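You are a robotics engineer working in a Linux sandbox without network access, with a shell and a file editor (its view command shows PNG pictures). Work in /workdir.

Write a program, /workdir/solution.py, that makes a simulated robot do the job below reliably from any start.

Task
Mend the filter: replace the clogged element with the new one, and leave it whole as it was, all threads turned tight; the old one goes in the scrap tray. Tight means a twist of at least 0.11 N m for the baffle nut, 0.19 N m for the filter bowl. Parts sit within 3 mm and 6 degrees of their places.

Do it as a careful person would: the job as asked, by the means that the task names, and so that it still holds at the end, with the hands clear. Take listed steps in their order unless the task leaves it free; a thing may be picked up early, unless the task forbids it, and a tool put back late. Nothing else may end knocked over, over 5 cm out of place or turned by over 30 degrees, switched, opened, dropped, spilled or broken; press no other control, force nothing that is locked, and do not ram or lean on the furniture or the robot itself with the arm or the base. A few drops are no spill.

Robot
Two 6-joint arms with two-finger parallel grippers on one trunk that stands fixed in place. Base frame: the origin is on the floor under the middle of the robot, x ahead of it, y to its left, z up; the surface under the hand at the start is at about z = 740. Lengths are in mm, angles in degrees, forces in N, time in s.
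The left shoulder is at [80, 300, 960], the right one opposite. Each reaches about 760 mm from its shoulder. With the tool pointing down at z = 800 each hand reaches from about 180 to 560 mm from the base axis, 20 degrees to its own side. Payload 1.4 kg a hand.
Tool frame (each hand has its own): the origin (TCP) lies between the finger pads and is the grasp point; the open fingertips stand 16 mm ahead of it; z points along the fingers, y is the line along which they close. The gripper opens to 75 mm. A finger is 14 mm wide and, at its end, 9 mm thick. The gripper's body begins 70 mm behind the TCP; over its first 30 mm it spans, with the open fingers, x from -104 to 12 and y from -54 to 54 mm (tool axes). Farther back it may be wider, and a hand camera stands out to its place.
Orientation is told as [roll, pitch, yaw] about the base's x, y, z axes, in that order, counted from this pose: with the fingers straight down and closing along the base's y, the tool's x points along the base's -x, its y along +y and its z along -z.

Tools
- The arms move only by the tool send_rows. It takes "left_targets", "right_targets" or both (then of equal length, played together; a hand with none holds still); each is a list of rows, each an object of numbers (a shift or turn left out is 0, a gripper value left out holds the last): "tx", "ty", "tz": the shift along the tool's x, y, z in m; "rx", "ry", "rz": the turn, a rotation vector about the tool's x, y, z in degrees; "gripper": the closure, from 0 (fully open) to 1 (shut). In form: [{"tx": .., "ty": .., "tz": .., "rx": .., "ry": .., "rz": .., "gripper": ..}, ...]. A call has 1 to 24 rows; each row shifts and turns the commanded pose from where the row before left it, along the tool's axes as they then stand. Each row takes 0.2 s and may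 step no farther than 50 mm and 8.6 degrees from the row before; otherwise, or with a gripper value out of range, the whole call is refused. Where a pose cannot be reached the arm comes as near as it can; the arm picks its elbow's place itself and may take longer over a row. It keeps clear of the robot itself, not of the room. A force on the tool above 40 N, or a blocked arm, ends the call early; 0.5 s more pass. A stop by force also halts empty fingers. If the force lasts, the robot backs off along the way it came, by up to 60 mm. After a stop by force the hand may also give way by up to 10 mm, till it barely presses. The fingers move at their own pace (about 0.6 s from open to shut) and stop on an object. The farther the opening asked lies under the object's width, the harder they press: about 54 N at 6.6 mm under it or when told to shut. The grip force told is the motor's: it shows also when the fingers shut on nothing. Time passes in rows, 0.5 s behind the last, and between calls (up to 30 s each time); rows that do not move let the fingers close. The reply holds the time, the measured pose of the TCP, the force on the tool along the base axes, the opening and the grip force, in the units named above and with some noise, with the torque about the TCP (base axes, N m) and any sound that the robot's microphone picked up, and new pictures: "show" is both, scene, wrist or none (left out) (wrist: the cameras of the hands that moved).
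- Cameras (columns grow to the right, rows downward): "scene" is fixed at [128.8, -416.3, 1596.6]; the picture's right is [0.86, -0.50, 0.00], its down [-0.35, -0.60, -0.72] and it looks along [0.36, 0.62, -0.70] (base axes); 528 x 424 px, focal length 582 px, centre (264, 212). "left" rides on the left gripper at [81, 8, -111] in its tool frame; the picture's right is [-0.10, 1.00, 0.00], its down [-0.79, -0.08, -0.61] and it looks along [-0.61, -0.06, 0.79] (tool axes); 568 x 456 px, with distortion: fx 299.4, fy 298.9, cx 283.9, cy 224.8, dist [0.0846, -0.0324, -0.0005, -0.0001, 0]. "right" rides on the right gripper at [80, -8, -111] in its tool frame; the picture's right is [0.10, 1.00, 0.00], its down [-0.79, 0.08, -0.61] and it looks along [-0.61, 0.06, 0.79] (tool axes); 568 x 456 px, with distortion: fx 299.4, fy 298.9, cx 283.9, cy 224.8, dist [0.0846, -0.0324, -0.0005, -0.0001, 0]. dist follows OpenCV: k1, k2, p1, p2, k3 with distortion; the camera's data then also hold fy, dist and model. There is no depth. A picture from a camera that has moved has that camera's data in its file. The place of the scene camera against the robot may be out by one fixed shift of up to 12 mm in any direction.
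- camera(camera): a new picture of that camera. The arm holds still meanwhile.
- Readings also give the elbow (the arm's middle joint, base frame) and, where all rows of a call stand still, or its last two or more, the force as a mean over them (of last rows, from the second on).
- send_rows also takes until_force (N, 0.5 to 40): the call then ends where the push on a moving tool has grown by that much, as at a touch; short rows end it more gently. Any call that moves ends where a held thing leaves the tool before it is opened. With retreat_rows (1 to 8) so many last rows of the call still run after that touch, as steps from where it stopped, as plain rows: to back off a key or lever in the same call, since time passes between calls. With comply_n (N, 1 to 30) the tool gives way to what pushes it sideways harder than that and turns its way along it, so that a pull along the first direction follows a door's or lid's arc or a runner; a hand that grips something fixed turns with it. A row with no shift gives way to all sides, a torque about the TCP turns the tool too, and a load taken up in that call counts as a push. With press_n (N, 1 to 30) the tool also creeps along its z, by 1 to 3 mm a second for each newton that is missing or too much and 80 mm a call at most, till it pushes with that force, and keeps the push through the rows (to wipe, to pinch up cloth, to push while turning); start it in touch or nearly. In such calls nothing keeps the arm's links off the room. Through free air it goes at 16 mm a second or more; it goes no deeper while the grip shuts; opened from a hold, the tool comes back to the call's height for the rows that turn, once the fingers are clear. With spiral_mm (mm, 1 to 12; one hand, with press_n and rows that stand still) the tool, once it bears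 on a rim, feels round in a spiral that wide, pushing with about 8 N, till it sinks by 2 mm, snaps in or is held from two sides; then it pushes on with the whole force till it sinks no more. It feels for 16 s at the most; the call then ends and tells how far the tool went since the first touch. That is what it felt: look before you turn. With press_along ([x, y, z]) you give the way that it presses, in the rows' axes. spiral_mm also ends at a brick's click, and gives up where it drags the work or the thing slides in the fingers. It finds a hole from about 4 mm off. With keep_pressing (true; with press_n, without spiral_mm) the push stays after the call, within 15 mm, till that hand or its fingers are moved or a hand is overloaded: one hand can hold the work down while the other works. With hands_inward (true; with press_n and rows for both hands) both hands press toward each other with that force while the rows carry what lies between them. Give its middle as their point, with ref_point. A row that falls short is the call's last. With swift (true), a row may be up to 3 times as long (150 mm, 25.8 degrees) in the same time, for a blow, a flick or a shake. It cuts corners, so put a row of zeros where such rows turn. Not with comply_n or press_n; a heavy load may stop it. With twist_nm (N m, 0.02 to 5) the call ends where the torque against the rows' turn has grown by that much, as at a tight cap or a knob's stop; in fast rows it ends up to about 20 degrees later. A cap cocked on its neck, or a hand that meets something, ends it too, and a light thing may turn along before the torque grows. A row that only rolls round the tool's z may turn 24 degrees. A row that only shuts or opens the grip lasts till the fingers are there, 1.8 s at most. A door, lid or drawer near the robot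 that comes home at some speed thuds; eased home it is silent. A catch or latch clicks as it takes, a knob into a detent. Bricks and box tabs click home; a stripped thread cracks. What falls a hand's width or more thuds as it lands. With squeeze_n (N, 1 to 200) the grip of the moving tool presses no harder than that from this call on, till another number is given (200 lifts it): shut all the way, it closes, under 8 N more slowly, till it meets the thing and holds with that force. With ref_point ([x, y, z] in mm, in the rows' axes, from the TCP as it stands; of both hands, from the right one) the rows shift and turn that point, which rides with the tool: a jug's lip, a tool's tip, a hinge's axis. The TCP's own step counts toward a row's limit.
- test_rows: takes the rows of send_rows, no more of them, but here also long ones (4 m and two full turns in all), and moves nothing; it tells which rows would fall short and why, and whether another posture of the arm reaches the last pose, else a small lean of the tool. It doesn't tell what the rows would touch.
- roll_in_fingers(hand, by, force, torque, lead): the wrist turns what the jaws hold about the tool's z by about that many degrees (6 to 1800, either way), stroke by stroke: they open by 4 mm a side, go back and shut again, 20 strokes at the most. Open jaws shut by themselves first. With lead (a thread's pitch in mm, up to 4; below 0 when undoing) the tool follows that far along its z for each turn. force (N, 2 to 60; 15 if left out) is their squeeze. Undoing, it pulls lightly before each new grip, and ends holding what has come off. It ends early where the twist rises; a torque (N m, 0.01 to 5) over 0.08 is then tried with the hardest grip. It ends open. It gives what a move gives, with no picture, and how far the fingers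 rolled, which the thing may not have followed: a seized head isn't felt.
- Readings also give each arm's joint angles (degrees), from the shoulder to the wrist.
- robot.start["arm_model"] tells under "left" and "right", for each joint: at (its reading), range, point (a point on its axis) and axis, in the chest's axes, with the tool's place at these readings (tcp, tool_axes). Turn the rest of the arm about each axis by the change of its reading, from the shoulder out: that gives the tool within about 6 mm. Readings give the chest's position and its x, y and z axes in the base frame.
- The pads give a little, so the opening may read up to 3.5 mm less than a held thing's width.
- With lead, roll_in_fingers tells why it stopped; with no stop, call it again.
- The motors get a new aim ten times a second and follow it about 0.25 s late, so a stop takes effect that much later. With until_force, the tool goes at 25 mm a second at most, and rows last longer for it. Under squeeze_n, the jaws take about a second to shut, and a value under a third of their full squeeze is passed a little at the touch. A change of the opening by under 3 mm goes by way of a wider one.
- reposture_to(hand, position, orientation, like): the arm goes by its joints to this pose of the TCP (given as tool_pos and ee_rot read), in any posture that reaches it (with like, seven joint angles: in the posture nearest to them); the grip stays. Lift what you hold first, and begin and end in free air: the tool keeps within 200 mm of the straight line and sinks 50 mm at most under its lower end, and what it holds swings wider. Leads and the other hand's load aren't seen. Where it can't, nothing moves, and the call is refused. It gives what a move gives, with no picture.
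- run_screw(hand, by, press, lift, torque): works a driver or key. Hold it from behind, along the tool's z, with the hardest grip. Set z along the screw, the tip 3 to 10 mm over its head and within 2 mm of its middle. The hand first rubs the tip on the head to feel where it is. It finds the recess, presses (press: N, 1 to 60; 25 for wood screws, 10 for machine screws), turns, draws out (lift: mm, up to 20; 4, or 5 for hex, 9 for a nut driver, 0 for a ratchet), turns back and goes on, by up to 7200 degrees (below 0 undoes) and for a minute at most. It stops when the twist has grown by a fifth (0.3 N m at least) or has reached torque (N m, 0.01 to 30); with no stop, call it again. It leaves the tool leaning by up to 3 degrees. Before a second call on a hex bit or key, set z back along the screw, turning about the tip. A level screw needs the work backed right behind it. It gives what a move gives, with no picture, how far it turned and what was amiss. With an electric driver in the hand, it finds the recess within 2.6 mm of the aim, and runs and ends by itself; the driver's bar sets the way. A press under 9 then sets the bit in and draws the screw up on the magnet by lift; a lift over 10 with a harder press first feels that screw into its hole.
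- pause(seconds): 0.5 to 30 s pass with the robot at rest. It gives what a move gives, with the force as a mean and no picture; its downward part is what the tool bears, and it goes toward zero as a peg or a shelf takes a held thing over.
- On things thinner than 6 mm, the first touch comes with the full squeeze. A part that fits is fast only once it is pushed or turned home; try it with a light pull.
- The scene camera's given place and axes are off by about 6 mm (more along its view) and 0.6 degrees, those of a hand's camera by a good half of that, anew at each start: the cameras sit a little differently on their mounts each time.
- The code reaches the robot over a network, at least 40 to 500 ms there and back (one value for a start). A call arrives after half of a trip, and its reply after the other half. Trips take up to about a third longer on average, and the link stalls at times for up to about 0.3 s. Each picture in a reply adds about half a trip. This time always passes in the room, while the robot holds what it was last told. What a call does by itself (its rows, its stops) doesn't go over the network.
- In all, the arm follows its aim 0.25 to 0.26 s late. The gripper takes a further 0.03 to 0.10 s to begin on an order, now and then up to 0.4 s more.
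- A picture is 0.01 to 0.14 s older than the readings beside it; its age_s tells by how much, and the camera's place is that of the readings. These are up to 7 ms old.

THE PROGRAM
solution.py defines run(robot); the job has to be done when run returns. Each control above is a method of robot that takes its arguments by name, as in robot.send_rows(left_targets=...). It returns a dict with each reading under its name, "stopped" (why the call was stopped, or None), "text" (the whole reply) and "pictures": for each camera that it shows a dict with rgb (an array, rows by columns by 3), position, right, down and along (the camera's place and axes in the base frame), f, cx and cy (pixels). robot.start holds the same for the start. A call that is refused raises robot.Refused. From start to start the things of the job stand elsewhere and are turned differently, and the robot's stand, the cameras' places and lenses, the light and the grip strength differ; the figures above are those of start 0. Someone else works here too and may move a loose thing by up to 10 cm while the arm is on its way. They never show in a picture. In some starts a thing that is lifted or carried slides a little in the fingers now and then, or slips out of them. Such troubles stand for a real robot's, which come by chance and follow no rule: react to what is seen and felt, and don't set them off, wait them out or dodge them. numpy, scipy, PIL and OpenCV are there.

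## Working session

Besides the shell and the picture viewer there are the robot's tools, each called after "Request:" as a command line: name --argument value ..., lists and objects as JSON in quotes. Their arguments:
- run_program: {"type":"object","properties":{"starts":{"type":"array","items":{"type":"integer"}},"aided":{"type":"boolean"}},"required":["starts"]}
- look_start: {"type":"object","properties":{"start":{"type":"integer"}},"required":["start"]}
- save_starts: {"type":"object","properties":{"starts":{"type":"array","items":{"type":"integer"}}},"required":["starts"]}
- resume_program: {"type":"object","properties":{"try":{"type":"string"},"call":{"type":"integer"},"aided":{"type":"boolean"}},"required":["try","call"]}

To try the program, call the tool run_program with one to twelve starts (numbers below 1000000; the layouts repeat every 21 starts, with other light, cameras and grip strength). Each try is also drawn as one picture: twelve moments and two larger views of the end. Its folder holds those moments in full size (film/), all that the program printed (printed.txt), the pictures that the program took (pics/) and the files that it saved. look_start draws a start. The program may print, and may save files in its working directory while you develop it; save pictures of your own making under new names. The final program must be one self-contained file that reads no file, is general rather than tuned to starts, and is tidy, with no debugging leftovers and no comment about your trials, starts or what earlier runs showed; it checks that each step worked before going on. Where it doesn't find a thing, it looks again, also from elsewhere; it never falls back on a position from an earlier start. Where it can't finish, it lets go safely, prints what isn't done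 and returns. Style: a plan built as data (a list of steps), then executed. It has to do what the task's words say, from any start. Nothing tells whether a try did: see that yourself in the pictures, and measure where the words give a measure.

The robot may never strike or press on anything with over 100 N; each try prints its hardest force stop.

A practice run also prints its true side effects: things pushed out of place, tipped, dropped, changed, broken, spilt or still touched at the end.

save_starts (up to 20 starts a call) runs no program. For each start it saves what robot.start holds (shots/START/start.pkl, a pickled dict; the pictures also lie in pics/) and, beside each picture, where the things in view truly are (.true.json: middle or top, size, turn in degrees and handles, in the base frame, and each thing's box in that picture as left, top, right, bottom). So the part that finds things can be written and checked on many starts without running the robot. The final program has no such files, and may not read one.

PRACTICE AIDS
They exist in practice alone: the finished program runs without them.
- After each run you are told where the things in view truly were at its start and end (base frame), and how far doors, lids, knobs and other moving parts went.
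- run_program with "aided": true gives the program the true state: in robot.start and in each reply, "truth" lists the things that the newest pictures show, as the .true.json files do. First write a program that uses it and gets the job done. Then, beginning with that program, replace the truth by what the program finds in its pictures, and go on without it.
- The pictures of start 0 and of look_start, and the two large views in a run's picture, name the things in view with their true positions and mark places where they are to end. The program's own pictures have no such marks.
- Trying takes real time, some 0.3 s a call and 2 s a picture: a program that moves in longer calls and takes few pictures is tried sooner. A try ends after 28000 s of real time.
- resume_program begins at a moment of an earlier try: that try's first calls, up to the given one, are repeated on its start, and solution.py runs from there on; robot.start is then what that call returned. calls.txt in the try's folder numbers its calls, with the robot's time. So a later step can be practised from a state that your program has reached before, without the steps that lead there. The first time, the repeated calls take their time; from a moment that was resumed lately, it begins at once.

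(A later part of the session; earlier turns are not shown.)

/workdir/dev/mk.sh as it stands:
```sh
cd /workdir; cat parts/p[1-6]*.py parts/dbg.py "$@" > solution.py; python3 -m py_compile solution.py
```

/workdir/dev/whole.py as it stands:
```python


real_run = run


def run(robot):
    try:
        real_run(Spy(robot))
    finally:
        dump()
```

```bash
cd /workdir && cat parts/p3_models.py parts/p4_bench.py
```

```text
# ------------------------------------------------------------------ the things

TILT = 30.0  # lean of the fingers; it keeps the hand's body over the filter
HEAD = [block(29, 29, 5, 57), block(34, 21, 5, 36), block(10, 50, 24, 44)]


def filter_outline(eye, cover=()):
    """The filter's plate, label and socket, less what solids cover; the origin is on the table under its axis."""
    plate = []
    for side, depth, half in ((0, 40, 60), (180, 40, 60), (90, 60, 40), (270, 60, 40)):
        out, along = level(side), level(side + 90) * (half - 2)
        if eye @ out > depth + 0.15 * eye[2]:
            plate.append(line(out * depth - along, out * depth + along, out, RED + 0.3 * LIGHT, int(half * 0.4)))
        else:
            top = out * depth + 4.8 * UP
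            plate.append(line(top - along, top + along, out, RED, int(half * 0.4)))
    layers = [(np.concatenate(plate), HEAD + [drum(27, 55, 68), drum(17, 60, 112), *cover]),
              (arc(23.2, 67.4, heading(eye), 115, (1, 0), LIGHT, 30), [drum(13, 64, 96), *cover])]
    if -eye[0] - 28 > 0.3 * norm(eye - [-28, 0, 46]):
        label = [line((-28.4, -19, z), (-28.4, 19, z), s * UP, -LIGHT, 10) for z, s in ((41.1, -1), (51.7, 1))]
        label += [line((-28.4, s * 21.4, 42.5), (-28.4, s * 21.4, 50), (0, s, 0), -LIGHT, 4) for s in (-1, 1)]
        layers.append((np.concatenate(label), []))
    return layers


def knob_edges(eye):
    front = heading(eye)
    return np.concatenate([flanks(eye, 5.5, 84, 91, LIGHT, 3), arc(5.5, 82.8, front, 50, (0, -1), LIGHT, 3),
                           arc(5.5, 91.9, front + 180, 50, (0, 1), LIGHT, 3)])


def bowl_outline(eye):
    """The bowl's blue ring and black knob; the origin is at its open end."""
    front = heading(eye)
    ring = [arc(26.15, 9.9, front, 70, (0, -1), -BLUE, 16), arc(23.7, 28.15, front, 70, (0, 1), -BLUE, 16),
            flanks(eye, 26.15, 12, 26, -BLUE, 6)]
    return [(np.concatenate(ring + [knob_edges(eye)]), [])]


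def fallen_bowl_outline(eye):
    """The ring and the glass of a bowl that lies, and its knob if that shows."""
    front = heading(eye)
    edges = [arc(23.7 if out * (eye[2] - z) > 0 else 26.15, z, front, 60, (0, out), 0.5 * LIGHT - BLUE, 14)
             for z, out in ((9.9, -1), (28.15, 1))]
    edges += [flanks(eye, 26.15, 12, 26, ANY, 5), flanks(eye, 23.15, 36, 68, ANY, 6)]
    return [(np.concatenate(edges + [knob_edges(eye)] * int(eye[2] > 40)), [])]


def seated_bowl_outline(eye):
    return placed(bowl_outline, frame(BOWL.seat * UP))(eye)


def capped_outline(eye):
    """The filter with the bowl anywhere on its thread."""
    return filter_outline(eye, [drum(27, 55, 156)]) + [(flanks(eye, 26.15, 75, 85, -BLUE, 6), [])]


def whole_outline(eye):
    return filter_outline(eye, [drum(27, 55, 142)]) + seated_bowl_outline(eye)


def shaded(eye):
    """Close to the camera a thing lies in the hand's shadow, and may be lighter or darker than its background."""
    return norm(eye) < 200


def nut_outline(eye):
    front, mix = heading(eye), ANY if shaded(eye) else LIGHT
    ends = [arc(15.3, z, front + 180 * (out * (eye[2] - z) > 0), 80, (1, out), mix, 20)
            for z, out in ((0, -1), (12.8, 1))]
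    return [(np.concatenate(ends + [flanks(eye, 15.9, 2, 11, mix, 4)]), [])]


def tube_outline(near, far, wall, bore=True):
    """An element's outline: its wall, and the near and far rim and the bore of an end that shows."""
    def outline(eye):
        front, mixes = heading(eye), [ANY] * 3 if shaded(eye) else [near, far, wall]
        edges = [flanks(eye, 12.57, 3, 29, mixes[2], 6)]
        for z, out in ((0, -1), (32, 1)):
            if out * (eye[2] - z) > 0.15 * norm(eye):
                edges += [arc(12.57, z, front, 80, (1, 0), mixes[0], 11),
                          arc(12.57, z, front + 180, 100, (1, 0), mixes[1], 13)]
                edges += [arc(8.4, z, front, 180, (1, 0), LIGHT, 8 if shaded(eye) else 16)] * bore
            else:
                edges.append(arc(12.57, z, front, 75, (1, out), mixes[2], 12))
        return [(np.concatenate(edges), [])]
    return outline


@dataclass(frozen=True)
class Thread:
    entry: float  # height of the part's foot where the thread begins
    pitch: float
    torque: float  # what it is tightened to, well above what the task asks


@dataclass(frozen=True)
class Part:
    name: str
    outline: Callable
    fallen_outline: Callable
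    tone: tuple  # ranges of its lightness and its redness, against the table's
    radius: float
    height: float
    width: float  # between the fingers
    hold: float  # height of the grasp point over the foot
    squeeze: float
    seat: float  # height of the foot when it sits on the filter
    slack: float  # how much too high it may look once it has dropped in
    stages: tuple  # heights of the foot at which it is centred on its way down onto the filter
    thread: Thread = None
    reversible: bool = True  # its two ends are alike

    @property
    def opening(self):
        return min(self.width + 29, 75)

    @property
    def solid(self):
        return drum(self.radius + 1, 0, self.height)

    def outline_at(self, pose):
        return placed(self.outline if is_upright(pose) else self.fallen_outline, pose)

    def lying(self, yaw):
        """The part's pose when it lies on its side over the origin, with its top toward the heading yaw."""
        return frame(self.radius * UP - self.height / 2 * level(yaw), turn(yaw * UP) @ turn([0, 90, 0]))

    def room(self, pose):
        """The radius of a circle on the table that stays clear of the part."""
        return apart(apply(pose, self.solid), self.spot_under(pose)).max() + 6

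    def spot_under(self, pose):
        """The point of the surface under the part's middle."""
        solid = apply(pose, drum(self.radius, 0, self.height))
        return np.r_[solid[:, :2].mean(0), solid[:, 2].min()]

    def grasp(self, foot, yaw, tilt=TILT):
        """The tool's pose for gripping the part; its axis then runs through the fingers' tips."""
        return tool_at(foot + self.hold * UP - 3 * level(yaw), yaw, tilt)


BOWL = Part("bowl", bowl_outline, fallen_bowl_outline, tone=((0.2, 3), (-2, 0)),
            radius=26.3, height=92, width=46.3, hold=49, squeeze=28, seat=58, slack=1.6, stages=(116, 84, 70),
            thread=Thread(entry=64, pitch=2, torque=0.45), reversible=False)
NUT = Part("baffle nut", nut_outline, nut_outline, tone=((0.1, 0.72), (-0.3, -0.05)),
           radius=15.9, height=12.7, width=31, hold=19.5, squeeze=25, seat=95.7, slack=1.1, stages=(112, 105),
           thread=Thread(entry=101.7, pitch=1, torque=0.3))
ELEMENT = Part("new element", tube_outline(-LIGHT, WARM - LIGHT, WARM), tube_outline(ANY, ANY, -LIGHT, bore=False),
               tone=((0.55, 4), (-0.3, 0.04)),
               radius=12.5, height=32, width=25, hold=26, squeeze=14, seat=63.7, slack=0.9, stages=(110, 80, 70))
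CLOGGED = replace(ELEMENT, name="clogged element", outline=tube_outline(ANY, ANY, LIGHT),
                  fallen_outline=tube_outline(ANY, LIGHT, LIGHT, bore=False), tone=((0.15, 0.85), (0.04, 0.43)))


# ------------------------------------------------------------------ the bench

def disc(centre, radius):
    """Points that cover a level disc."""
    return np.array([centre + r * level(a) for r in np.linspace(3, radius, 5) for a in range(0, 360, 20)])


def shows_only(shot, surface, points):
    """Whether the picture shows nothing but this surface at the points."""
    marked, seen = shot.marks(points, shot.surfaces[surface])
    return marked.sum() >= 0.9 * seen.sum()


def spot_filter(shot):
    """The whole filter's pose, if the picture shows it; a lean in the picture is the camera's own."""
    for spot in likely_spots(shot, seated_bowl_outline, 2):
        bowl = fit_near(shot, seated_bowl_outline, frame(spot), [8, 8, 1, 1, 1, 0.01], 6)
        if bowl.share > 0.8 and bowl.count > 35:
            spot = np.r_[bowl.pose[:2, 3], TABLE]
            yaws = heading(spot - shot.pose[:3, 3]) + np.arange(-90, 91, 10)
            fits = [fit_near(shot, whole_outline, frame(spot, turn(yaw * UP)), [5, 5, 4, 2, 2, 6], 0) for yaw in yaws]
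            best = max(fits, key=lambda fit: fit.merit)
            if best.share > 0.75 and best.count > 70:
                eye = shot.pose[:3, 3]
                upright = frame(eye, turn(np.degrees(np.cross(best.pose[:3, 2], UP)))) @ frame(-eye) @ best.pose
                return frame(np.r_[upright[:2, 3], TABLE], turn(heading(upright[:3, 0]) * UP))
    return None


def resting(shot, part, pose, expected=True):
    """The fit of a part that the picture shows at rest near the pose, or None.

    Where it is expected, either a clear outline or bare ground round it will do; elsewhere it takes both.
    """
    posture = frame(rotation=pose[:3, :3])
    spread = [8, 8, 4, 2, 2, 0.01] if is_upright(pose) else [8, 8, 4, 4, 4, 15]
    fit = fit_near(shot, part.outline_at(posture), frame(pose[:3, 3]), spread, 30)
    fit.pose = frame(fit.pose[:3, 3], turn(fit.x[5] * UP)) @ posture
    signs = fit.share > 0.75 and fit.count > 26, shot.bare_round(part.spot_under(fit.pose), part.room(pose))
    return fit if fit.share > 0.6 and fit.count > 24 and (any if expected else all)(signs) else None


def looks_like(shot, part, pose):
    """Whether what the picture shows at the pose has the part's tone near its foot and is no table near its top."""
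    foot, top = (apply(pose, drum(0.4 * part.radius, z * part.height, (z + 0.2) * part.height)) for z in (0.2, 0.6))
    light, red, _ = np.median(shot.sample(shot.project(apply(inv(shot.pose), foot))[None])[0], 0)
    table = np.median(shot.channels[shot.surfaces["table"]], 0)
    tone = light / table[0], red / (light + 1) - table[1] / table[0]
    return (all(low < value < high for value, (low, high) in zip(tone, part.tone))
            and shot.marks(top, shot.surfaces["table"])[0].mean() < 0.35)


def spot_part(shot, part, fallen=False):
    """The part's pose, if the picture shows it standing or, where it may have fallen, lying."""
    def candidates(posture):
        for spot in likely_spots(shot, part.outline_at(posture), 4 if is_upright(posture) else 2, part.room(posture)):
            away = frame(spot, turn(heading(spot - shot.pose[:3, 3]) * UP))
            fit = resting(shot, part, away @ posture, expected=False)
            if fit is not None and looks_like(shot, part, fit.pose):
                yield fit

    fits = list(candidates(np.eye(4)))
    if fallen and not any(fit.share > 0.9 for fit in fits):
        fits += [fit for yaw in range(0, 180 if part.reversible else 360, 30) for fit in candidates(part.lying(yaw))]
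    return max(fits, key=lambda fit: fit.merit).pose if fits else None


class Bench:
    """A map of the table from above: where it is bare, and what stands on it."""

    CELL = 5.0
    TRAY = np.array([140.0, 110.0, 35.0])
    CHEST_FRONT, CHEST_TOP = 163.0, 128.0  # the plate that carries the arms

    def __init__(self):
        ticks = np.arange(0, 900, self.CELL), np.arange(-650, 650, self.CELL), [TABLE]
        self.cells = np.stack(np.meshgrid(*ticks, indexing="ij"), -1)[:, :, 0]
        self.bare = np.zeros(self.cells.shape[:2], bool)
        self.paper = np.zeros_like(self.bare)
        self.filter = self.tray = None
        self.fitted = [CLOGGED, NUT, BOWL]
        self.scrapped = []
        self.spots = {}

    def mark(self, part, fitted):
        self.fitted = [other for other in self.fitted if other is not part] + [part] * fitted

    def add(self, shot):
        self.bare |= shot.marks(self.cells, shot.surfaces["table"])[0]
        behind = apply(inv(self.filter), self.cells)[..., 0] > 40
        self.paper |= behind & shot.marks(self.cells, shot.surfaces["paper"])[0]

    def update(self, shot):
        """Follows the parts on the table that have been moved."""
        for part, spot in self.spots.items():
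            if resting(shot, part, frame(spot)) is None:
                pose = spot_part(shot, part)
                self.spots[part] = spot if pose is None or apart(pose[:3, 3], spot) > 130 else pose[:3, 3]

    def spot_tray(self, shot):
        """The tray's pose, if the picture shows all of it: where both its foot and its rim look red."""
        red = shot.surfaces["tray"]
        layers = [shot.marks(self.cells + height * UP, red)[0] for height in (0, self.TRAY[2])]
        joined = cv2.dilate((layers[0] & layers[1]).astype(np.uint8), np.ones((3, 3)), iterations=4)
        count, labels = cv2.connectedComponents(joined)
        for label in range(1, count):
            points = self.cells[layers[0] & layers[1] & (labels == label)][:, :2]
            centre, size, yaw = cv2.minAreaRect(points.astype(np.float32))
            if size[0] < size[1]:
                size, yaw = size[::-1], yaw + 90
            note_text(f"tray? {centre} {size} {yaw} {len(points)}")
            if np.abs(size - self.TRAY[:2]).max() < 16 and len(points) > 200:
                return frame([*centre, TABLE], turn(yaw * UP))
        return None

    def in_tray(self, points, margin=0):
        return (np.abs(apply(inv(self.tray), points)[..., :2]) < self.TRAY[:2] / 2 + margin).all(-1)

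    def round_filter(self, half_x, half_y):
        return (np.abs(apply(inv(self.filter), self.cells)[..., :2]) < [half_x, half_y]).all(-1)

    def depth(self, mask):
        """How far each cell lies inside the mask."""
        return cv2.distanceTransform(mask.astype(np.uint8), cv2.DIST_L2, 5) * self.CELL

    def heights(self, but=None):
        """The height of what stands on each cell; the leaflet rises steeply from its edge."""
        paper = cv2.morphologyEx((self.paper & ~self.bare).astype(np.uint8), cv2.MORPH_OPEN, np.ones((9, 9)))
        paper = cv2.morphologyEx(paper, cv2.MORPH_CLOSE, np.ones((25, 25)))
        bare = cv2.morphologyEx(self.bare.astype(np.uint8), cv2.MORPH_OPEN, np.ones((5, 5)))
        heights = paper * np.minimum(4 * self.depth(bare == 0), 280)
        stack = max([104] + [part.seat + part.height for part in self.fitted])
        things = [(self.cells[..., 0] < self.CHEST_FRONT, self.CHEST_TOP),
                  (self.round_filter(40, 60), 6), (self.round_filter(36, 52), 45), (self.round_filter(29, 29), 68),
                  (apart(self.cells, self.filter[:3, 3]) < (27 if BOWL in self.fitted else 17), stack)]
        things += [(apart(self.cells, spot) < part.radius + 2, part.height)
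                   for part, spot in self.spots.items() if part is not but]
        if self.tray is not None:
            things.append((self.in_tray(self.cells, 3) & ~self.in_tray(self.cells, -4), self.TRAY[2]))
        for mask, height in things:
            heights = np.maximum(heights, mask * height)
        return heights

    def clearance(self, heights, poses, width):
        """The least gap left round the hand at these poses, and round its camera's line to the last one."""
        target, hand, balls = poses[-1][:3, 3], hand_balls(width), []
        for pose in poses:
            sight = np.linspace(apply(pose, CAMERA), target, 12)[2:-2]
            balls += [np.c_[apply(pose, hand[:, :3]), hand[:, 3]], np.c_[sight, np.full(len(sight), 8)]]
        balls = np.concatenate(balls)
        near = (heights > 0) & (apart(self.cells, target) < 260)
        above = np.maximum(balls[:, 2:3] - TABLE - heights[near], 0)
        gaps = np.hypot(apart(balls[:, None, :3], self.cells[near]), above).min(1, initial=1e3)
        gaps = np.where(balls[:, 3] > 25, np.minimum(gaps, balls[:, 2] - TABLE - 5), gaps)
        return (gaps - balls[:, 3]).min()

    def free_spots(self, part, shoulder):
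        """Bare places to set a part down, first those that are roomy and near both the filter and the shoulder."""
        room = self.depth(self.bare & (self.heights(part) == 0) & ~self.in_tray(self.cells)) - part.radius
        away = apart(self.cells, self.filter[:3, 3])
        others = [apart(self.cells, spot) for other, spot in self.spots.items() if other is not part]
        merit = np.minimum(room, 55) + 0.4 * np.min(others + [0 * room + 150], 0)
        merit -= 0.15 * away + 0.2 * np.abs(apart(self.cells, shoulder) - 400)
        merit -= np.maximum(self.CHEST_FRONT + 190 - self.cells[..., 0], 0)
        merit[(room < 20) | (away < 100 + 0.75 * part.height) | (away > 300)] = -np.inf
        spots = []
        while merit.max() > -np.inf and len(spots) < 40:
            spots.append(self.cells[np.unravel_index(merit.argmax(), merit.shape)])
            merit[apart(self.cells, spots[-1]) < 30] = -np.inf
        return spots
```

```bash
cd /workdir && sed -n 1,300p parts/p5_job.py
```

```text
# ------------------------------------------------------------------ the job

SWING = 65.0  # half of a turning stroke
TRAVEL = 180.0  # height over the table at which the tool clears everything but the leaflet
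CARRY = 145.0  # the same for the foot of a held part
LOOK = 120.0  # height from which the hand looks at a place before it goes down
SURVEY = [(450, 100), (450, -70), (450, 270), (450, -240), (330, 0), (560, 150), (560, -150), (330, 180), (330, -180)]


def raised(pose, lift):
    """The pose drawn straight up; a backward lean, which strains the wrist, eases on the way."""
    return shifted(pose, lift * UP) @ frame(rotation=turn([0, np.clip(tilt_of(pose), -0.2 * lift, 0), 0]))


def hover(pose, lift):
    """The pose drawn up and back along the fingers, so that the camera still sees its place."""
    slope = np.tan(np.radians(np.clip(tilt_of(pose), 0, 38)))
    return shifted(raised(pose, lift), -lift * slope * level(yaw_of(pose)))


def orbit(pose, centre, by, rise=0.0):
    """Poses that turn the tool about the upright through centre."""
    count = int(abs(by) / 7.3) + 1
    return [frame(centre + share * rise * UP, turn(share * by * UP)) @ frame(-centre) @ pose
            for share in np.arange(1, count + 1) / count]


class Job:
    """The actions of the plan. Each one skips what is done already, so that a step can be tried again."""

    def __init__(self, robot):
        self.robot = robot
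        self.arms = [Arm(robot, side) for side in ("left", "right")]
        self.bench = Bench()
        self.worker = None  # the arm that turns the threads
        self.active = None  # the arm that is over the bench
        self.lost = None  # a part whose place is unknown
        self.misfit = None  # a part that is on the filter, but not as it should be

    @property
    def axis(self):
        return self.bench.filter[:3, 3]

    def holder(self, part):
        return next((arm for arm in self.arms if arm.load is part), None)

    # ---- moving about

    def rest(self, arm):
        self.travel(arm, tool_at([290, np.sign(arm.pivots[0, 1]) * 320, TABLE + 240], 0, 15))
        self.active = None

    def make_room(self, arm):
        """Gives the bench to one arm at a time."""
        if self.active not in (None, arm):
            self.rest(self.active)
        self.active = arm

    def travel(self, arm, goal, **options):
        """Goes up, across and down to the goal, turning the hand the way that the wrist can."""
        self.make_room(arm)
        start = arm.pose
        height = TABLE + max([TRAVEL] + [CARRY + start[2, 3] - solid[:, 2].min() for solid in arm.load_solids()])
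        lift, drop = max(height - start[2, 3], 0), max(height - goal[2, 3], 0)
        ends = raised(start, lift) if arm.load else hover(start, lift), hover(goal, drop)
        point = np.mean([end[:3, 3] for end in ends], 0)
        swing = np.mean([wrapped(yaw_of(end) - arm.radial(end[:3, 3])) for end in ends])
        middle = tool_at(point, arm.radial(point) + swing, np.mean([tilt_of(end) for end in ends]))
        arm.move(ends[0], middle, ends[1], goal, speed=30, **options)

    def best_pose(self, part, options):
        """Of (cost, arm, pose), the arm and pose that leave the most room round the hand and can be reached."""
        heights = self.bench.heights(part)
        rated = []
        for cost, arm, pose in options:
            poses = [hover(pose, lift) for lift in (LOOK, 45, 0)]
            room = self.bench.clearance(heights, poses, part.opening)
            if room > 2:
                rated.append((cost - min(room, 25), arm, poses))
        for merit, arm, poses in sorted(rated, key=lambda option: option[0]):
            path = [hover(poses[-1], TRAVEL - part.hold)] + poses + [shifted(poses[-1], 30 * UP)]
            if arm.reaches(path):
                self.make_room(arm)
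                if arm.keeps_clear(path + [shifted(pose, [-8, 0, 0]) for pose in path]):
                    note_text(f"best_pose {arm.side} merit {merit:.1f} at {poses[-1][:3, 3]} yaw {yaw_of(poses[-1]):.0f} tilt {tilt_of(poses[-1]):.0f}")
                    return arm, poses[-1]
        return None

    # ---- looking

    def locate(self, arm, reach=14, firm=False):
        """Takes a picture and corrects the arm's readings by where it shows the filter."""
        shot, place = arm.look(firm), self.bench.filter
        cover = [apply(inv(place), solid) for solid in arm.load_solids()]
        outline = capped_outline if BOWL in self.bench.fitted else lambda eye: filter_outline(eye, cover)
        for wide in (reach, 44):
            if arm.locate(shot, outline, place, wide):
                return shot
        raise Trouble("the filter isn't where it was")

    def peer(self, point):
        """A picture of the table round the point from high above, or None where no arm gets there."""
        for arm in sorted(self.arms, key=lambda arm: apart(arm.pivots[0], point) - 120 * (arm is self.active)):
            yaw = arm.radial(point)
            pose = tool_at(np.r_[point[:2], TABLE + 250] - 100 * level(yaw), yaw, 15)
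            if pose[0, 3] > 250 and arm.reaches([pose]):
                self.travel(arm, pose)
                shot = arm.look()
                if arm.mount_share < 0.9 and arm.width > 70:
                    arm.find_fingers(shot)
                if self.bench.filter is not None:
                    arm.locate(shot, whole_outline if BOWL in self.bench.fitted else filter_outline,
                               self.bench.filter, 36)
                    shot.hide([apply(self.bench.filter, drum(32, 0, 160))])
                    self.bench.add(shot)
                    self.bench.update(shot)
                return shot
        return None

    def hunt(self, name, spot_it, hint=None):
        """Looks round the bench, nearest to the hint first, till spot_it finds the thing in a picture."""
        points = [np.array([x, y, TABLE]) for x, y in SURVEY]
        if hint is not None:
            points = [hint] + sorted(points, key=lambda point: apart(point, hint))
        for point in points:
            shot = self.peer(point)
            found = None if shot is None else spot_it(shot)
            if found is not None:
                return found
        raise Trouble(f"the {name} can't be found")

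    def find(self, part):
        """Looks for a loose part, enters it in the map and tells its pose."""
        bench = self.bench
        pose = self.hunt(part.name, lambda shot: spot_part(shot, part, fallen=True), bench.spots.get(part))
        bench.spots[part] = part.spot_under(pose)
        note_text(f"found {part.name} at {bench.spots[part]} axis {pose[:3, 2]}")
        if part is CLOGGED and bench.in_tray(bench.spots[part]):
            bench.scrapped.append(part)
        return pose

    def on_filter(self, shot, part, height):
        """The part's pose in the filter's frame, if the picture shows it there near that height."""
        front = turn(heading(self.axis - shot.pose[:3, 3]) * UP)
        fit = fit_near(shot, part.outline, frame(self.axis + height * UP, front), [1.5, 1.5, 4, 1.5, 1.5, 0.01])
        return frame(-self.axis) @ fit.pose if fit.share > 0.53 else None

    # ---- the survey

    def get_ready(self):
        for arm in self.arms:
            arm.sync()
            arm.move(shifted(arm.pose, [-30, 0, 70]))
            self.rest(arm)
            arm.find_fingers(arm.look())

    def find_filter(self):
        if self.bench.filter is None:
            self.bench.filter = self.hunt("filter", spot_filter)

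    def map_bench(self):
        """Maps the table round the filter, and finds the tray and the new element."""
        bench = self.bench
        for offset in ((-40, 150, 0), (-70, 0, 0), (-40, -150, 0)):
            shot = self.peer(apply(bench.filter, offset))
            if shot is not None:
                tray, element = bench.spot_tray(shot), spot_part(shot, ELEMENT)
                bench.tray = bench.tray if tray is None else tray
                if element is not None:
                    bench.spots[ELEMENT] = element[:3, 3]
        if bench.tray is None:
            bench.tray = self.hunt("scrap tray", bench.spot_tray)
        if ELEMENT not in bench.spots:
            self.find(ELEMENT)

    def choose_worker(self):
        """Of the arms that can turn the threads, the one nearer to the tray does the work."""
        able = [arm for arm in self.arms if self.can_fit(arm, BOWL, TILT) and self.can_fit(arm, NUT, TILT)]
        if not able:
            raise Trouble("no arm reaches round the filter")
        self.worker = min(able, key=lambda arm: apart(arm.pivots[0], self.bench.tray[:3, 3]))

    def can_fit(self, arm, part, tilt):
        """Whether the arm can bring the part down onto the filter, and swing it round if it has a thread."""
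        radial = arm.radial(self.axis)
        down = [part.grasp(self.axis + z * UP, radial, tilt) for z in (130, part.seat)]
        return arm.reaches(down) and (not part.thread or all(
            arm.reaches(orbit(down[-1], self.axis, sense * (SWING + 3))) for sense in (-1, 1)))

    # ---- taking and setting down

    def confirm_grip(self, arm, part):
        if abs(arm.width - part.width) > 5:
            self.lost = part
            raise Trouble(f"the fingers missed the {part.name}")

    def close_on(self, arm, part, pose):
        arm.jaws(0, part.squeeze)
        self.confirm_grip(arm, part)
        arm.take_up(part, pose)

    def standing_grasps(self, part, spot):
        """Ways to grip a standing part, by the arms that can bring it to the filter."""
        return [(0.05 * abs(swing) + 0.7 * abs(tilt - TILT) + 6 * (tilt > TILT) + 6 * (arm is not self.worker), arm,
                 part.grasp(spot, arm.radial(spot) + swing, tilt))
                for arm in self.arms for tilt in (TILT, 20, 38)
                if self.can_fit(arm, part, tilt) and (not part.thread or self.can_fit(arm, part, TILT))
                for swing in range(-75, 76, 15)]

    def lying_grasps(self, part, pose):
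        """Ways to grip a lying part; the cheap ones leave the wrist room to raise its top."""
        middle, options = apply(pose, part.height / 2 * UP), []
        for arm, side, tilt in product(self.arms, (1, -1), range(-35, 46, 10)):
            yaw = heading(side * pose[:3, 2])
            strain = min(abs(tilt + 90 * top - EASY_TILT) for top in ((1, -1) if part.reversible else (side,)))
            options.append((3 * strain + 0.1 * abs(wrapped(yaw - arm.radial(middle))), arm,
                            tool_at(middle, yaw, tilt) @ frame(-7 * UP)))
        return options

    def pick_up(self, part, pose):
        """Lifts a part from the table, correcting the way down by what the camera sees."""
        options = self.standing_grasps(part, pose[:3, 3]) if is_upright(pose) else self.lying_grasps(part, pose)
        choice = self.best_pose(part, options)
        if choice is None:
            raise Trouble(f"no hand can get at the {part.name}")
        arm, grasp = choice
        self.travel(arm, hover(grasp, LOOK), jaws=part.opening)
        arm.sync()
        for lift in (part.height - part.hold + 30, 0, None):
            fit = resting(arm.look(), part, pose)
            if fit is not None:
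                grasp, pose = fit.pose @ inv(pose) @ grasp, fit.pose
            elif lift is not None:
                raise Trouble(f"the {part.name} has been moved")
            if lift is None:
                arm.trim(np.zeros(3), grasp[:3, 3] + UP, within=1.2, tries=3)
            else:
                arm.move(shifted(hover(grasp, lift), 4 * UP), speed=12 if lift else 7)
        self.close_on(arm, part, pose)
        del self.bench.spots[part]
        arm.move(shifted(arm.pose, 25 * UP), speed=10)
        arm.look()

    def fetch(self, part):
        """Gets a loose part well into a hand; one that lies or has shifted is stood up and taken anew."""
        bench = self.bench
        for _ in range(5):
            arm = self.holder(part)
            if part in bench.fitted + bench.scrapped or (arm and arm.grips_well):
                return
            self.set_aside(part)
            pose = self.find(part)
            if part not in bench.scrapped:
                self.pick_up(part, pose)
        raise Trouble(f"the {part.name} doesn't stay in the fingers")

    def lower_onto(self, arm, spot, yaw, lean, surface):
        """Stands the held part on the spot, if that is still free, and draws back."""
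        part = arm.load
        self.travel(arm, hover(arm.holding_at(spot, yaw, lean), LOOK))
        for lift in (60, 8):
            shot = arm.look()
            shot.hide(arm.load_solids())
            if lift > 50 and arm.grip_seen and not shows_only(shot, surface, disc(spot, part.radius + 8)):
                return False
            arm.move(hover(arm.holding_at(spot, yaw, lean), lift), speed=15)
        arm.move(arm.holding_at(spot - 4 * UP, yaw, lean), speed=4)
        arm.let_go(part.opening)
        arm.move(hover(arm.pose, 80), speed=15)
        return True

    def set_down(self, arm, spots, surface):
        """Stands the held part on the first of the spots that will do, and sees that it stays there.

        Where the wrist can't raise it far enough, it is laid down crosswise, for a better grasp.
        """
        part, tries = arm.load, 3
        for (lean, cost), spot in product(((0, 0.05), (12, 0.05), (22, 0.05), (90, -0.5)), spots):
            radial = arm.radial(spot)
            choice = self.best_pose(part, [(cost * abs(swing), arm, arm.holding_at(spot, radial + swing, lean))
                                           for swing in range(-90, 91, 15)])
            if choice and self.lower_onto(arm, spot, yaw_of(choice[1]), lean, surface):
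                fit = resting(arm.look(), part, frame(spot))
                self.bench.spots[part] = spot if fit is None else fit.pose[:3, 3]
                if fit is None:
                    raise Trouble(f"the {part.name} doesn't stand where it was put")
                return True
            tries -= choice is not None
            if not tries:
                break
        return False

    def set_aside(self, part):
        arm = self.holder(part)
        if arm and not self.set_down(arm, self.bench.free_spots(part, arm.pivots[0]), "table"):
            raise Trouble(f"there is no room for the {part.name}")

    def scrap(self, part):
```

```bash
cd /workdir && sed -n 301,600p parts/p5_job.py; cat parts/p6_plan.py parts/dbg.py
```

```text
        bench, arm = self.bench, self.holder(part)
        if part in bench.scrapped:
            return
        spots = [apply(bench.tray, (x, y, z)) for z in (4, 25) for x in (0, -25, 25) for y in (0, -12, 12)]
        if not self.set_down(arm, spots, "tray"):
            bench.tray = self.hunt("scrap tray", bench.spot_tray, bench.tray[:3, 3])
            raise Trouble("the tray wasn't where the hand could get at it")
        bench.scrapped.append(part)

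    # ---- taking parts off the filter

    def grasp_on_filter(self, arm, part, height, swing=0.0):
        return part.grasp(self.axis + height * UP, arm.radial(self.axis) + swing)

    def reach_for(self, part):
        """Brings the open fingers round a part on the filter, and tells at what height it sits."""
        arm = self.worker
        height = part.seat
        self.travel(arm, hover(self.grasp_on_filter(arm, part, height), 75), jaws=part.opening)
        arm.sync()
        for lift in (30, 0):
            pose = self.on_filter(self.locate(arm, 30), part, height)
            if part.thread and pose is not None:
                height = np.clip(pose[2, 3], part.seat, part.thread.entry)
            arm.move(hover(self.grasp_on_filter(arm, part, height), lift), speed=12)
        self.locate(arm)
        return height

    def regrip(self, part, height, swing):
        """Opens the fingers and swings them round the part; returns the pose for the next grip."""
        arm = self.worker
        grasp = self.grasp_on_filter(arm, part, height, swing)
        arm.load = None
        arm.move(grasp, jaws=part.opening if arm.width < part.opening - 5 else None)
        return grasp

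    def recentre(self, grasp):
        """Between strokes: corrects the readings if enough of the filter shows, and centres the open fingers."""
        self.worker.sync()
        with suppress(Trouble):
            self.locate(self.worker)
        self.worker.trim(np.zeros(3), grasp[:3, 3], within=1.2, tries=2)

    def is_free(self, arm):
        """Pulls lightly at the gripped part, and more where in doubt; one that is off its thread comes along."""
        before = arm.pose
        for lift, fast, free in ((8, -np.inf, 5.5), (16, 4, 7.5), (24, 8, 8)):
            arm.follow([shifted(before, (lift - 4) * UP), shifted(before, lift * UP)])
            rise = arm.pose[2, 3] - before[2, 3]
            note_text(f"rise {rise:.1f}")
            if rise > free:
                return True
            if rise < fast:
                break
        arm.follow([before], wait=1)
        return False

    def unscrew(self, part, height):
        arm, thread = self.worker, part.thread
        rise = thread.pitch * 2 * SWING / 360
        for stroke in range(int(1.6 * (thread.entry - part.seat) / rise)):
            grasp = self.regrip(part, height, -SWING)
            if stroke % 4 == 0:
                self.recentre(grasp)
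            arm.follow(orbit(grasp, self.axis, 2 * SWING, rise), wait=1, jaws=0, squeeze=part.squeeze)
            self.confirm_grip(arm, part)
            height = min(height + rise, thread.entry)
            if height > thread.entry - 1.5:
                arm.take_up(part, frame(self.axis + height * UP))
                if self.is_free(arm):
                    return
        raise Trouble(f"the {part.name} doesn't come off")

    def lift_off(self, arm):
        """Draws a part that is free up the filter's axis, swinging the hand back once it is off its thread."""
        self.bench.mark(arm.load, fitted=False)
        if arm.grips_well and apart(arm.foot, self.axis) < 10:
            clear = max(arm.foot[2] - TABLE, arm.load.seat + 16)
            arm.move(arm.holding_at(self.axis + clear * UP, yaw_of(arm.pose)),
                     arm.holding_at(self.axis + 128 * UP, arm.radial(self.axis)), speed=8)

    def take_off(self, part):
        """Frees a part from the filter and lifts it clear."""
        arm = self.worker
        if part not in self.bench.fitted:
            return
        height = self.reach_for(part)
        if part.thread:
            self.unscrew(part, height)
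        else:
            arm.trim(np.zeros(3), self.grasp_on_filter(arm, part, height)[:3, 3], within=1.0)
            self.close_on(arm, part, frame(self.axis + height * UP))
        self.lift_off(arm)
        with suppress(Trouble):
            self.locate(arm)

    # ---- putting parts on the filter

    def take_off_misfit(self, part):
        if self.misfit is part:
            self.take_off(part)
            self.misfit = None

    def foot_of(self, arm, reach=14, firm=True):
        """Looks at the held part and the filter; tells where the part's foot is from the filter's origin."""
        self.locate(arm, reach, firm)
        note_text(f"foot {arm.foot - self.axis}")
        note_truth(self.robot)
        if not arm.grips_well:
            raise Trouble(f"the {arm.load.name} has shifted in the fingers")
        return arm.foot - self.axis

    def centre_at(self, arm, height, yaw, within):
        """Lowers the held part to just over that height and brings it onto the filter's axis."""
        arm.move(arm.holding_at(self.axis + (height + 2) * UP, yaw), speed=5)
        for _ in range(3):
            foot = self.foot_of(arm)
            if norm(foot[:2]) < within:
                return
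            if norm(foot[:2]) > 12:
                raise Trouble(f"the {arm.load.name} has caught on the filter")
            arm.trim(arm.grip[:3, 3], self.axis + min(foot[2], height + 2) * UP, tries=1)

    def feel_in(self, arm, yaw):
        """Sinks the held part, and slides it across the axis under a light push till it has dropped in.

        The picture tells least along the line of sight, so the slides keep near that line.
        """
        part = arm.load
        rest = part.thread.entry if part.thread else part.seat
        arm.sink(self.foot_of(arm)[2] - rest + 1.5)
        for overshoot in (3, 4, 5, 6, None):
            foot = self.foot_of(arm)
            off = foot * [1, 1, 0]
            if norm(off) < 2.5 and foot[2] < rest + part.slack + 0.7 * (overshoot is None):
                return True
            if norm(off) > 5 or overshoot is None:
                return False
            way = off + 0.7 * np.sign(off @ level(yaw)) * level(yaw)
            middle = self.axis + max(rest, foot[2] - 2) * UP
            arm.follow([arm.holding_at(middle - way / norm(way) * beyond, yaw)
                        for beyond in np.linspace(0, overshoot, 4)], push=1.0)

    def start_thread(self, arm, yaw):
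        """Turns the seated part under a light push; tells whether its thread has taken."""
        start = arm.holding_at(self.axis + arm.load.thread.entry * UP, yaw)
        arm.follow(orbit(start, self.axis, arm.radial(self.axis) - SWING - yaw), push=2.0)
        return not self.is_free(arm)

    def put_on(self, part):
        """Lowers the held part onto the filter till it rests there, centred, or its thread has taken."""
        arm = self.holder(part)
        if arm is None:
            return
        if part.thread:
            self.worker = arm
        radial = arm.radial(self.axis)
        yaw = radial + (10 if part.thread else np.clip(wrapped(heading(self.bench.filter[:3, 0]) - radial), -25, 25))
        self.travel(arm, hover(arm.holding_at(self.axis + 70 * UP, yaw), 80))
        arm.sync()
        self.foot_of(arm, 30, firm=False)
        arm.move(arm.holding_at(self.axis + 132 * UP, yaw), speed=12, wait=0)
        for stages in [part.stages] + [part.stages[-1:]] * 3:
            for height in stages:
                self.centre_at(arm, height, yaw, 1.4 if height == stages[-1] else 2.5)
            if self.feel_in(arm, yaw) and (not part.thread or self.start_thread(arm, yaw)):
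                self.bench.mark(part, fitted=True)
                return
            above = self.axis + (stages[-1] + 6) * UP
            arm.move(*[arm.holding_at(above, to) for to in (yaw_of(arm.pose), yaw)], speed=5)
        raise Trouble(f"the {part.name} doesn't go into its place")

    def run_down(self, part):
        """Turns the part down, with a grip so light that it slips before the thread could strip."""
        arm, thread = self.worker, part.thread
        drop = thread.pitch * 2 * SWING / 360
        height = thread.entry - drop / 2 if arm.load else self.reach_for(part)
        for stroke in range(int((height - part.seat) / drop - 0.6)):
            grasp = self.regrip(part, height, SWING)
            if stroke % 4 == 0:
                self.recentre(grasp)
            arm.follow(orbit(grasp, self.axis, -2 * SWING, -drop), jaws=0, squeeze=10)
            self.confirm_grip(arm, part)
            height -= drop
            if arm.twist > 0.15:
                return

    def tighten(self, part):
        """Turns on in short steps till the thread resists with the full torque."""
        arm = self.worker
        for _ in range(7):
            grasp = self.regrip(part, part.seat + 0.5, SWING)
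            self.recentre(grasp)
            arm.jaws(0, part.squeeze)
            self.confirm_grip(arm, part)
            left = 2 * SWING
            while left > 0:
                step = min(18 if arm.twist < 0.1 else 8 if arm.twist < 0.2 else 4, left)
                poses = orbit(grasp, self.axis, -step)
                arm.follow(poses, wait=3)
                grasp, left = poses[-1], left - step
                if arm.twist > part.thread.torque:
                    return
        self.misfit = part
        raise Trouble(f"the {part.name} doesn't get tight")

    def leave_seated(self, part):
        """Lets go of a part on the filter and sees that it sits in its place."""
        arm = self.active
        arm.let_go(part.opening)
        if part.thread:
            self.regrip(part, part.seat + 1, 0)
        arm.move(hover(arm.pose, 14), speed=8)
        pose = self.on_filter(self.locate(arm), part, part.seat)
        note_text(f"seated {None if pose is None else pose[:3, 3]}")
        note_truth(self.robot)
        if pose is None or norm(pose[:2, 3]) > 2.5 or abs(pose[2, 3] - part.seat) > 2:
            self.misfit = part
            raise Trouble(f"the {part.name} doesn't sit in its place")

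    # ---- after a trouble

    def recover(self):
        """Frees the hand at work, keeping hold of what is loose and letting go of what is fast."""
        arm = self.active
        if arm is None:
            return
        arm.read(self.robot.pause(seconds=1))
        arm.sync()
        part = arm.load
        if part and arm.width < part.width - 7:
            self.lost, arm.load = part, None
            self.bench.spots[part] = np.r_[arm.pose[:2, 3], TABLE]
        elif part:
            arm.look()
            if apart(arm.foot, self.axis) < 10 and arm.foot[2] < TABLE + 122:
                if self.is_free(arm):
                    self.lift_off(arm)
                else:
                    self.bench.mark(part, fitted=True)
                    arm.load = None
        if arm.load is None:
            arm.jaws(min(max(arm.width + 25, 55), 75))
            if apart(arm.pose[:3, 3], self.axis) < 25:
                arm.move(tool_at(arm.pose[:3, 3], arm.radial(self.axis), TILT))

    def trace(self):
        """Finds where a part went that is not in the fingers: back onto the filter, or onto the table."""
        part, bench, arm = self.lost, self.bench, self.worker
        if part is None:
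            return
        self.travel(arm, hover(self.grasp_on_filter(arm, part, part.seat), 75), jaws=75)
        bench.mark(part, fitted=self.on_filter(self.locate(arm, 30), part, part.seat + 3) is not None)
        if part in bench.fitted:
            self.misfit = part
            bench.spots.pop(part, None)
        else:
            self.find(part)
        self.lost = None

    def finish(self):
        """Stands down what a hand still holds, and takes the hand away."""
        for arm in self.arms:
            if arm.load:
                self.set_aside(arm.load)
        if self.active:
            self.rest(self.active)


# ------------------------------------------------------------------ the plan

@dataclass(frozen=True)
class Step:
    name: str
    actions: tuple
    parts: tuple = ()


PUT_ON = (Job.take_off_misfit, Job.fetch, Job.put_on)
SCREW_ON = PUT_ON + (Job.run_down, Job.tighten, Job.leave_seated)
PLAN = [
    Step("survey the bench", (Job.get_ready, Job.find_filter, Job.map_bench, Job.choose_worker)),
    Step("unscrew the bowl", (Job.take_off, Job.set_aside), (BOWL,)),
    Step("unscrew the baffle nut", (Job.take_off, Job.set_aside), (NUT,)),
    Step("scrap the clogged element", (Job.take_off, Job.fetch, Job.scrap), (CLOGGED,)),
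    Step("fit the new element", PUT_ON + (Job.leave_seated,), (ELEMENT,)),
    Step("screw the baffle nut on", SCREW_ON, (NUT,)),
    Step("screw the bowl on", SCREW_ON, (BOWL,)),
    Step("take the hands away", (Job.finish,)),
]
TRIES = 6


def carry_out(job, step):
    """Does a step, with further tries after a trouble; tells whether it is done."""
    for attempt in range(TRIES):
        try:
            for action in (Job.recover, Job.trace) if attempt else ():
                action(job)
            for action in step.actions:
                note_action(job, step, action)
                action(job, *step.parts)
            return True
        except (Trouble, job.robot.Refused) as trouble:
            print(f"Trouble at '{step.name}': {trouble}.")
    return False


def run(robot):
    job = Job(robot)
    for number, step in enumerate(PLAN):
        if not carry_out(job, step):
            carry_out(job, Step("let go safely", (Job.recover, Job.finish)))
            print("Not done: " + "; ".join(left.name for left in PLAN[number:]) + ".")
            return
    print("The filter is mended.")


import pickle, os
np.set_printoptions(precision=2, suppress=True, linewidth=220)
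LOG = []
SHOTS = []
QUIET = [False]
_print = print


def print(*a, **k):
    if __name__ == "<run_path>":
        with open("debug.txt", "a") as f:
            _print(*a, file=f)
        if not str(a[0]).startswith(("Trouble", "Not done", "The ", "FAILED")):
            return
    _print(*a, **k)


def note(arm, reply):
    h = arm.side
    r = {k: v for k, v in reply.items() if k not in ("pictures", "arm_model")}
    LOG.append(dict(side=h, q=arm.q.copy(), aim=arm.aim_q.copy(), pose=arm.pose, reply=r, error=arm.error.copy()))
    extra = [x for x in reply["text"].split("\n") if not x.startswith(("left_", "right_", "time", "chest", "left joints", "right joints"))]
    if not QUIET[0] or extra or reply["stopped"]:
        print(f"  {arm.robot.count} t={reply['time']:.1f} {h[0]} p={arm.pose[:3, 3]} lead={arm.aim_q - arm.q} F={reply[h + '_force']} T={reply[h + '_ft_torque']} w={arm.width} g={reply[h + '_grasp_force']}", reply["stopped"] or "", extra or "")


def note_shot(arm, shot):
    shot.index = len(SHOTS)
    with open("shots.bin", "ab") as f:
        pickle.dump((cv2.imencode(".png", shot.rgb)[1], cv2.imencode(".png", shot.hidden)[1]), f)
    SHOTS.append(dict(side=arm.side, shot=dict(vars(shot), surfaces=None, channels=None, rgb=None, hidden=None), q=arm.q.copy(), width=arm.width, mount=arm.mount, told=arm.forward(arm.q)[0], pose=arm.pose, time=arm.reply["time"], truth=getattr(arm.robot, "last_truth", None), fits=[]))


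def note_fit(name, fit):
    if fit.share > .5 or name != "near": print(f"  fit#{getattr(fit.shot, 'index', -1)} {name} x={fit.x} share={fit.share:.2f} n={fit.count} merit={fit.merit:.2f}")
    if hasattr(fit.shot, "index"):
        SHOTS[fit.shot.index]["fits"].append((name, fit.view(fit.x), getattr(fit, "debug", None), fit.share))


class Spy:
    def __init__(self, robot):
        self.robot, self.start, self.Refused = robot, robot.start, robot.Refused
        self.last_truth = robot.start.get("truth")
        self.count = 0

    def __getattr__(self, name):
        def call(**kw):
            r = getattr(self.robot, name)(**kw)
            self.count += 1
            if "truth" in r:
                self.last_truth = r["truth"]
            return r
        return call


def truth(robot, name):
    for t in robot.last_truth or []:
        if t["name"] == name and "centre" in t:
            return t


def show_truth(robot, *names):
    for n in names:
        t = truth(robot, n)
        if t:
            print("  TRUTH", n, t["centre"], "yaw", t["yaw"], "tilt", t["tilt"], t["foot_top_z"])


def dump(**more):
    pickle.dump(dict(log=LOG, shots=SHOTS, **more), open("log.pkl", "wb"))


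def checkpoint(name, robot, state):
    class P(pickle.Pickler):
        def persistent_id(self, o):
            if o is robot: return ("robot", "")
            if isinstance(o, Part): return ("global", next(k for k in ("BOWL", "NUT", "CLOGGED", "ELEMENT") if globals()[k] is o))
            if isinstance(o, type) and o.__name__ in CLASSES: return ("global", o.__name__)
    with open(f"cp_{name}.pkl", "wb") as f:
        P(f).dump((robot.count, state))
    print(f"CHECKPOINT {name} call {robot.count}")


def resume(path, robot):
    import glob
    class U(pickle.Unpickler):
        def persistent_load(self, k):
            return robot if k[0] == "robot" else globals()[k[1]]
    count, state = U(open(glob.glob("/workdir/runs/" + path)[0], "rb")).load()
    if robot is not None:
        robot.count = count
    return state


CLASSES = ("Arm", "Job", "Bench")


def restore(path, robot):
    import glob
    robot.count, state = pickle.load(open(glob.glob("/workdir/runs/" + path)[0], "rb"))
    def build(o):
        if isinstance(o, dict) and "__class__" in o:
            new = object.__new__(globals()[o["__class__"]])
            vars(new).update({k: build(v) for k, v in o.items() if k != "__class__"}, robot=robot)
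            return new
        return {k: build(v) for k, v in o.items()} if isinstance(o, dict) else [build(v) for v in o] if isinstance(o, list) else o
    return build(state)


def note_text(text):
    print("   ", text)


def note_truth(robot):
    print("  TRUTH", *[f"{t['name']} {t['centre']} y{t['yaw']} t{t['tilt']} {t['foot_top_z']} |" for t in robot.last_truth or [] if "centre" in t and t["name"] in ("baffle nut", "filter bowl", "element", "clogged element") and t["centre"][2] > 795])


def note_action(job, step, action):
    import time
    name = f"{PLAN.index(step) if step in PLAN else 99}_{action.__name__}"
    print("=====", step.name, name, "t =", max(a.reply["time"] for a in job.arms), "wall", time.strftime("%H:%M:%S"), "cpu %.0f" % time.process_time(), "MB", __import__("resource").getrusage(0).ru_maxrss // 1024)
    checkpoint(name + (f"_{job.robot.count}" if os.path.exists(f"cp_{name}.pkl") else ""), job.robot, job)
```

```bash
cd /workdir && cp -r parts dev/parts_031 && sh dev/mk.sh dev/whole.py && df -h . | tail -1 && du -sh runs
```

```text
/dev/vda        252G  6.1G   76G   8% /
4.2G	runs
```

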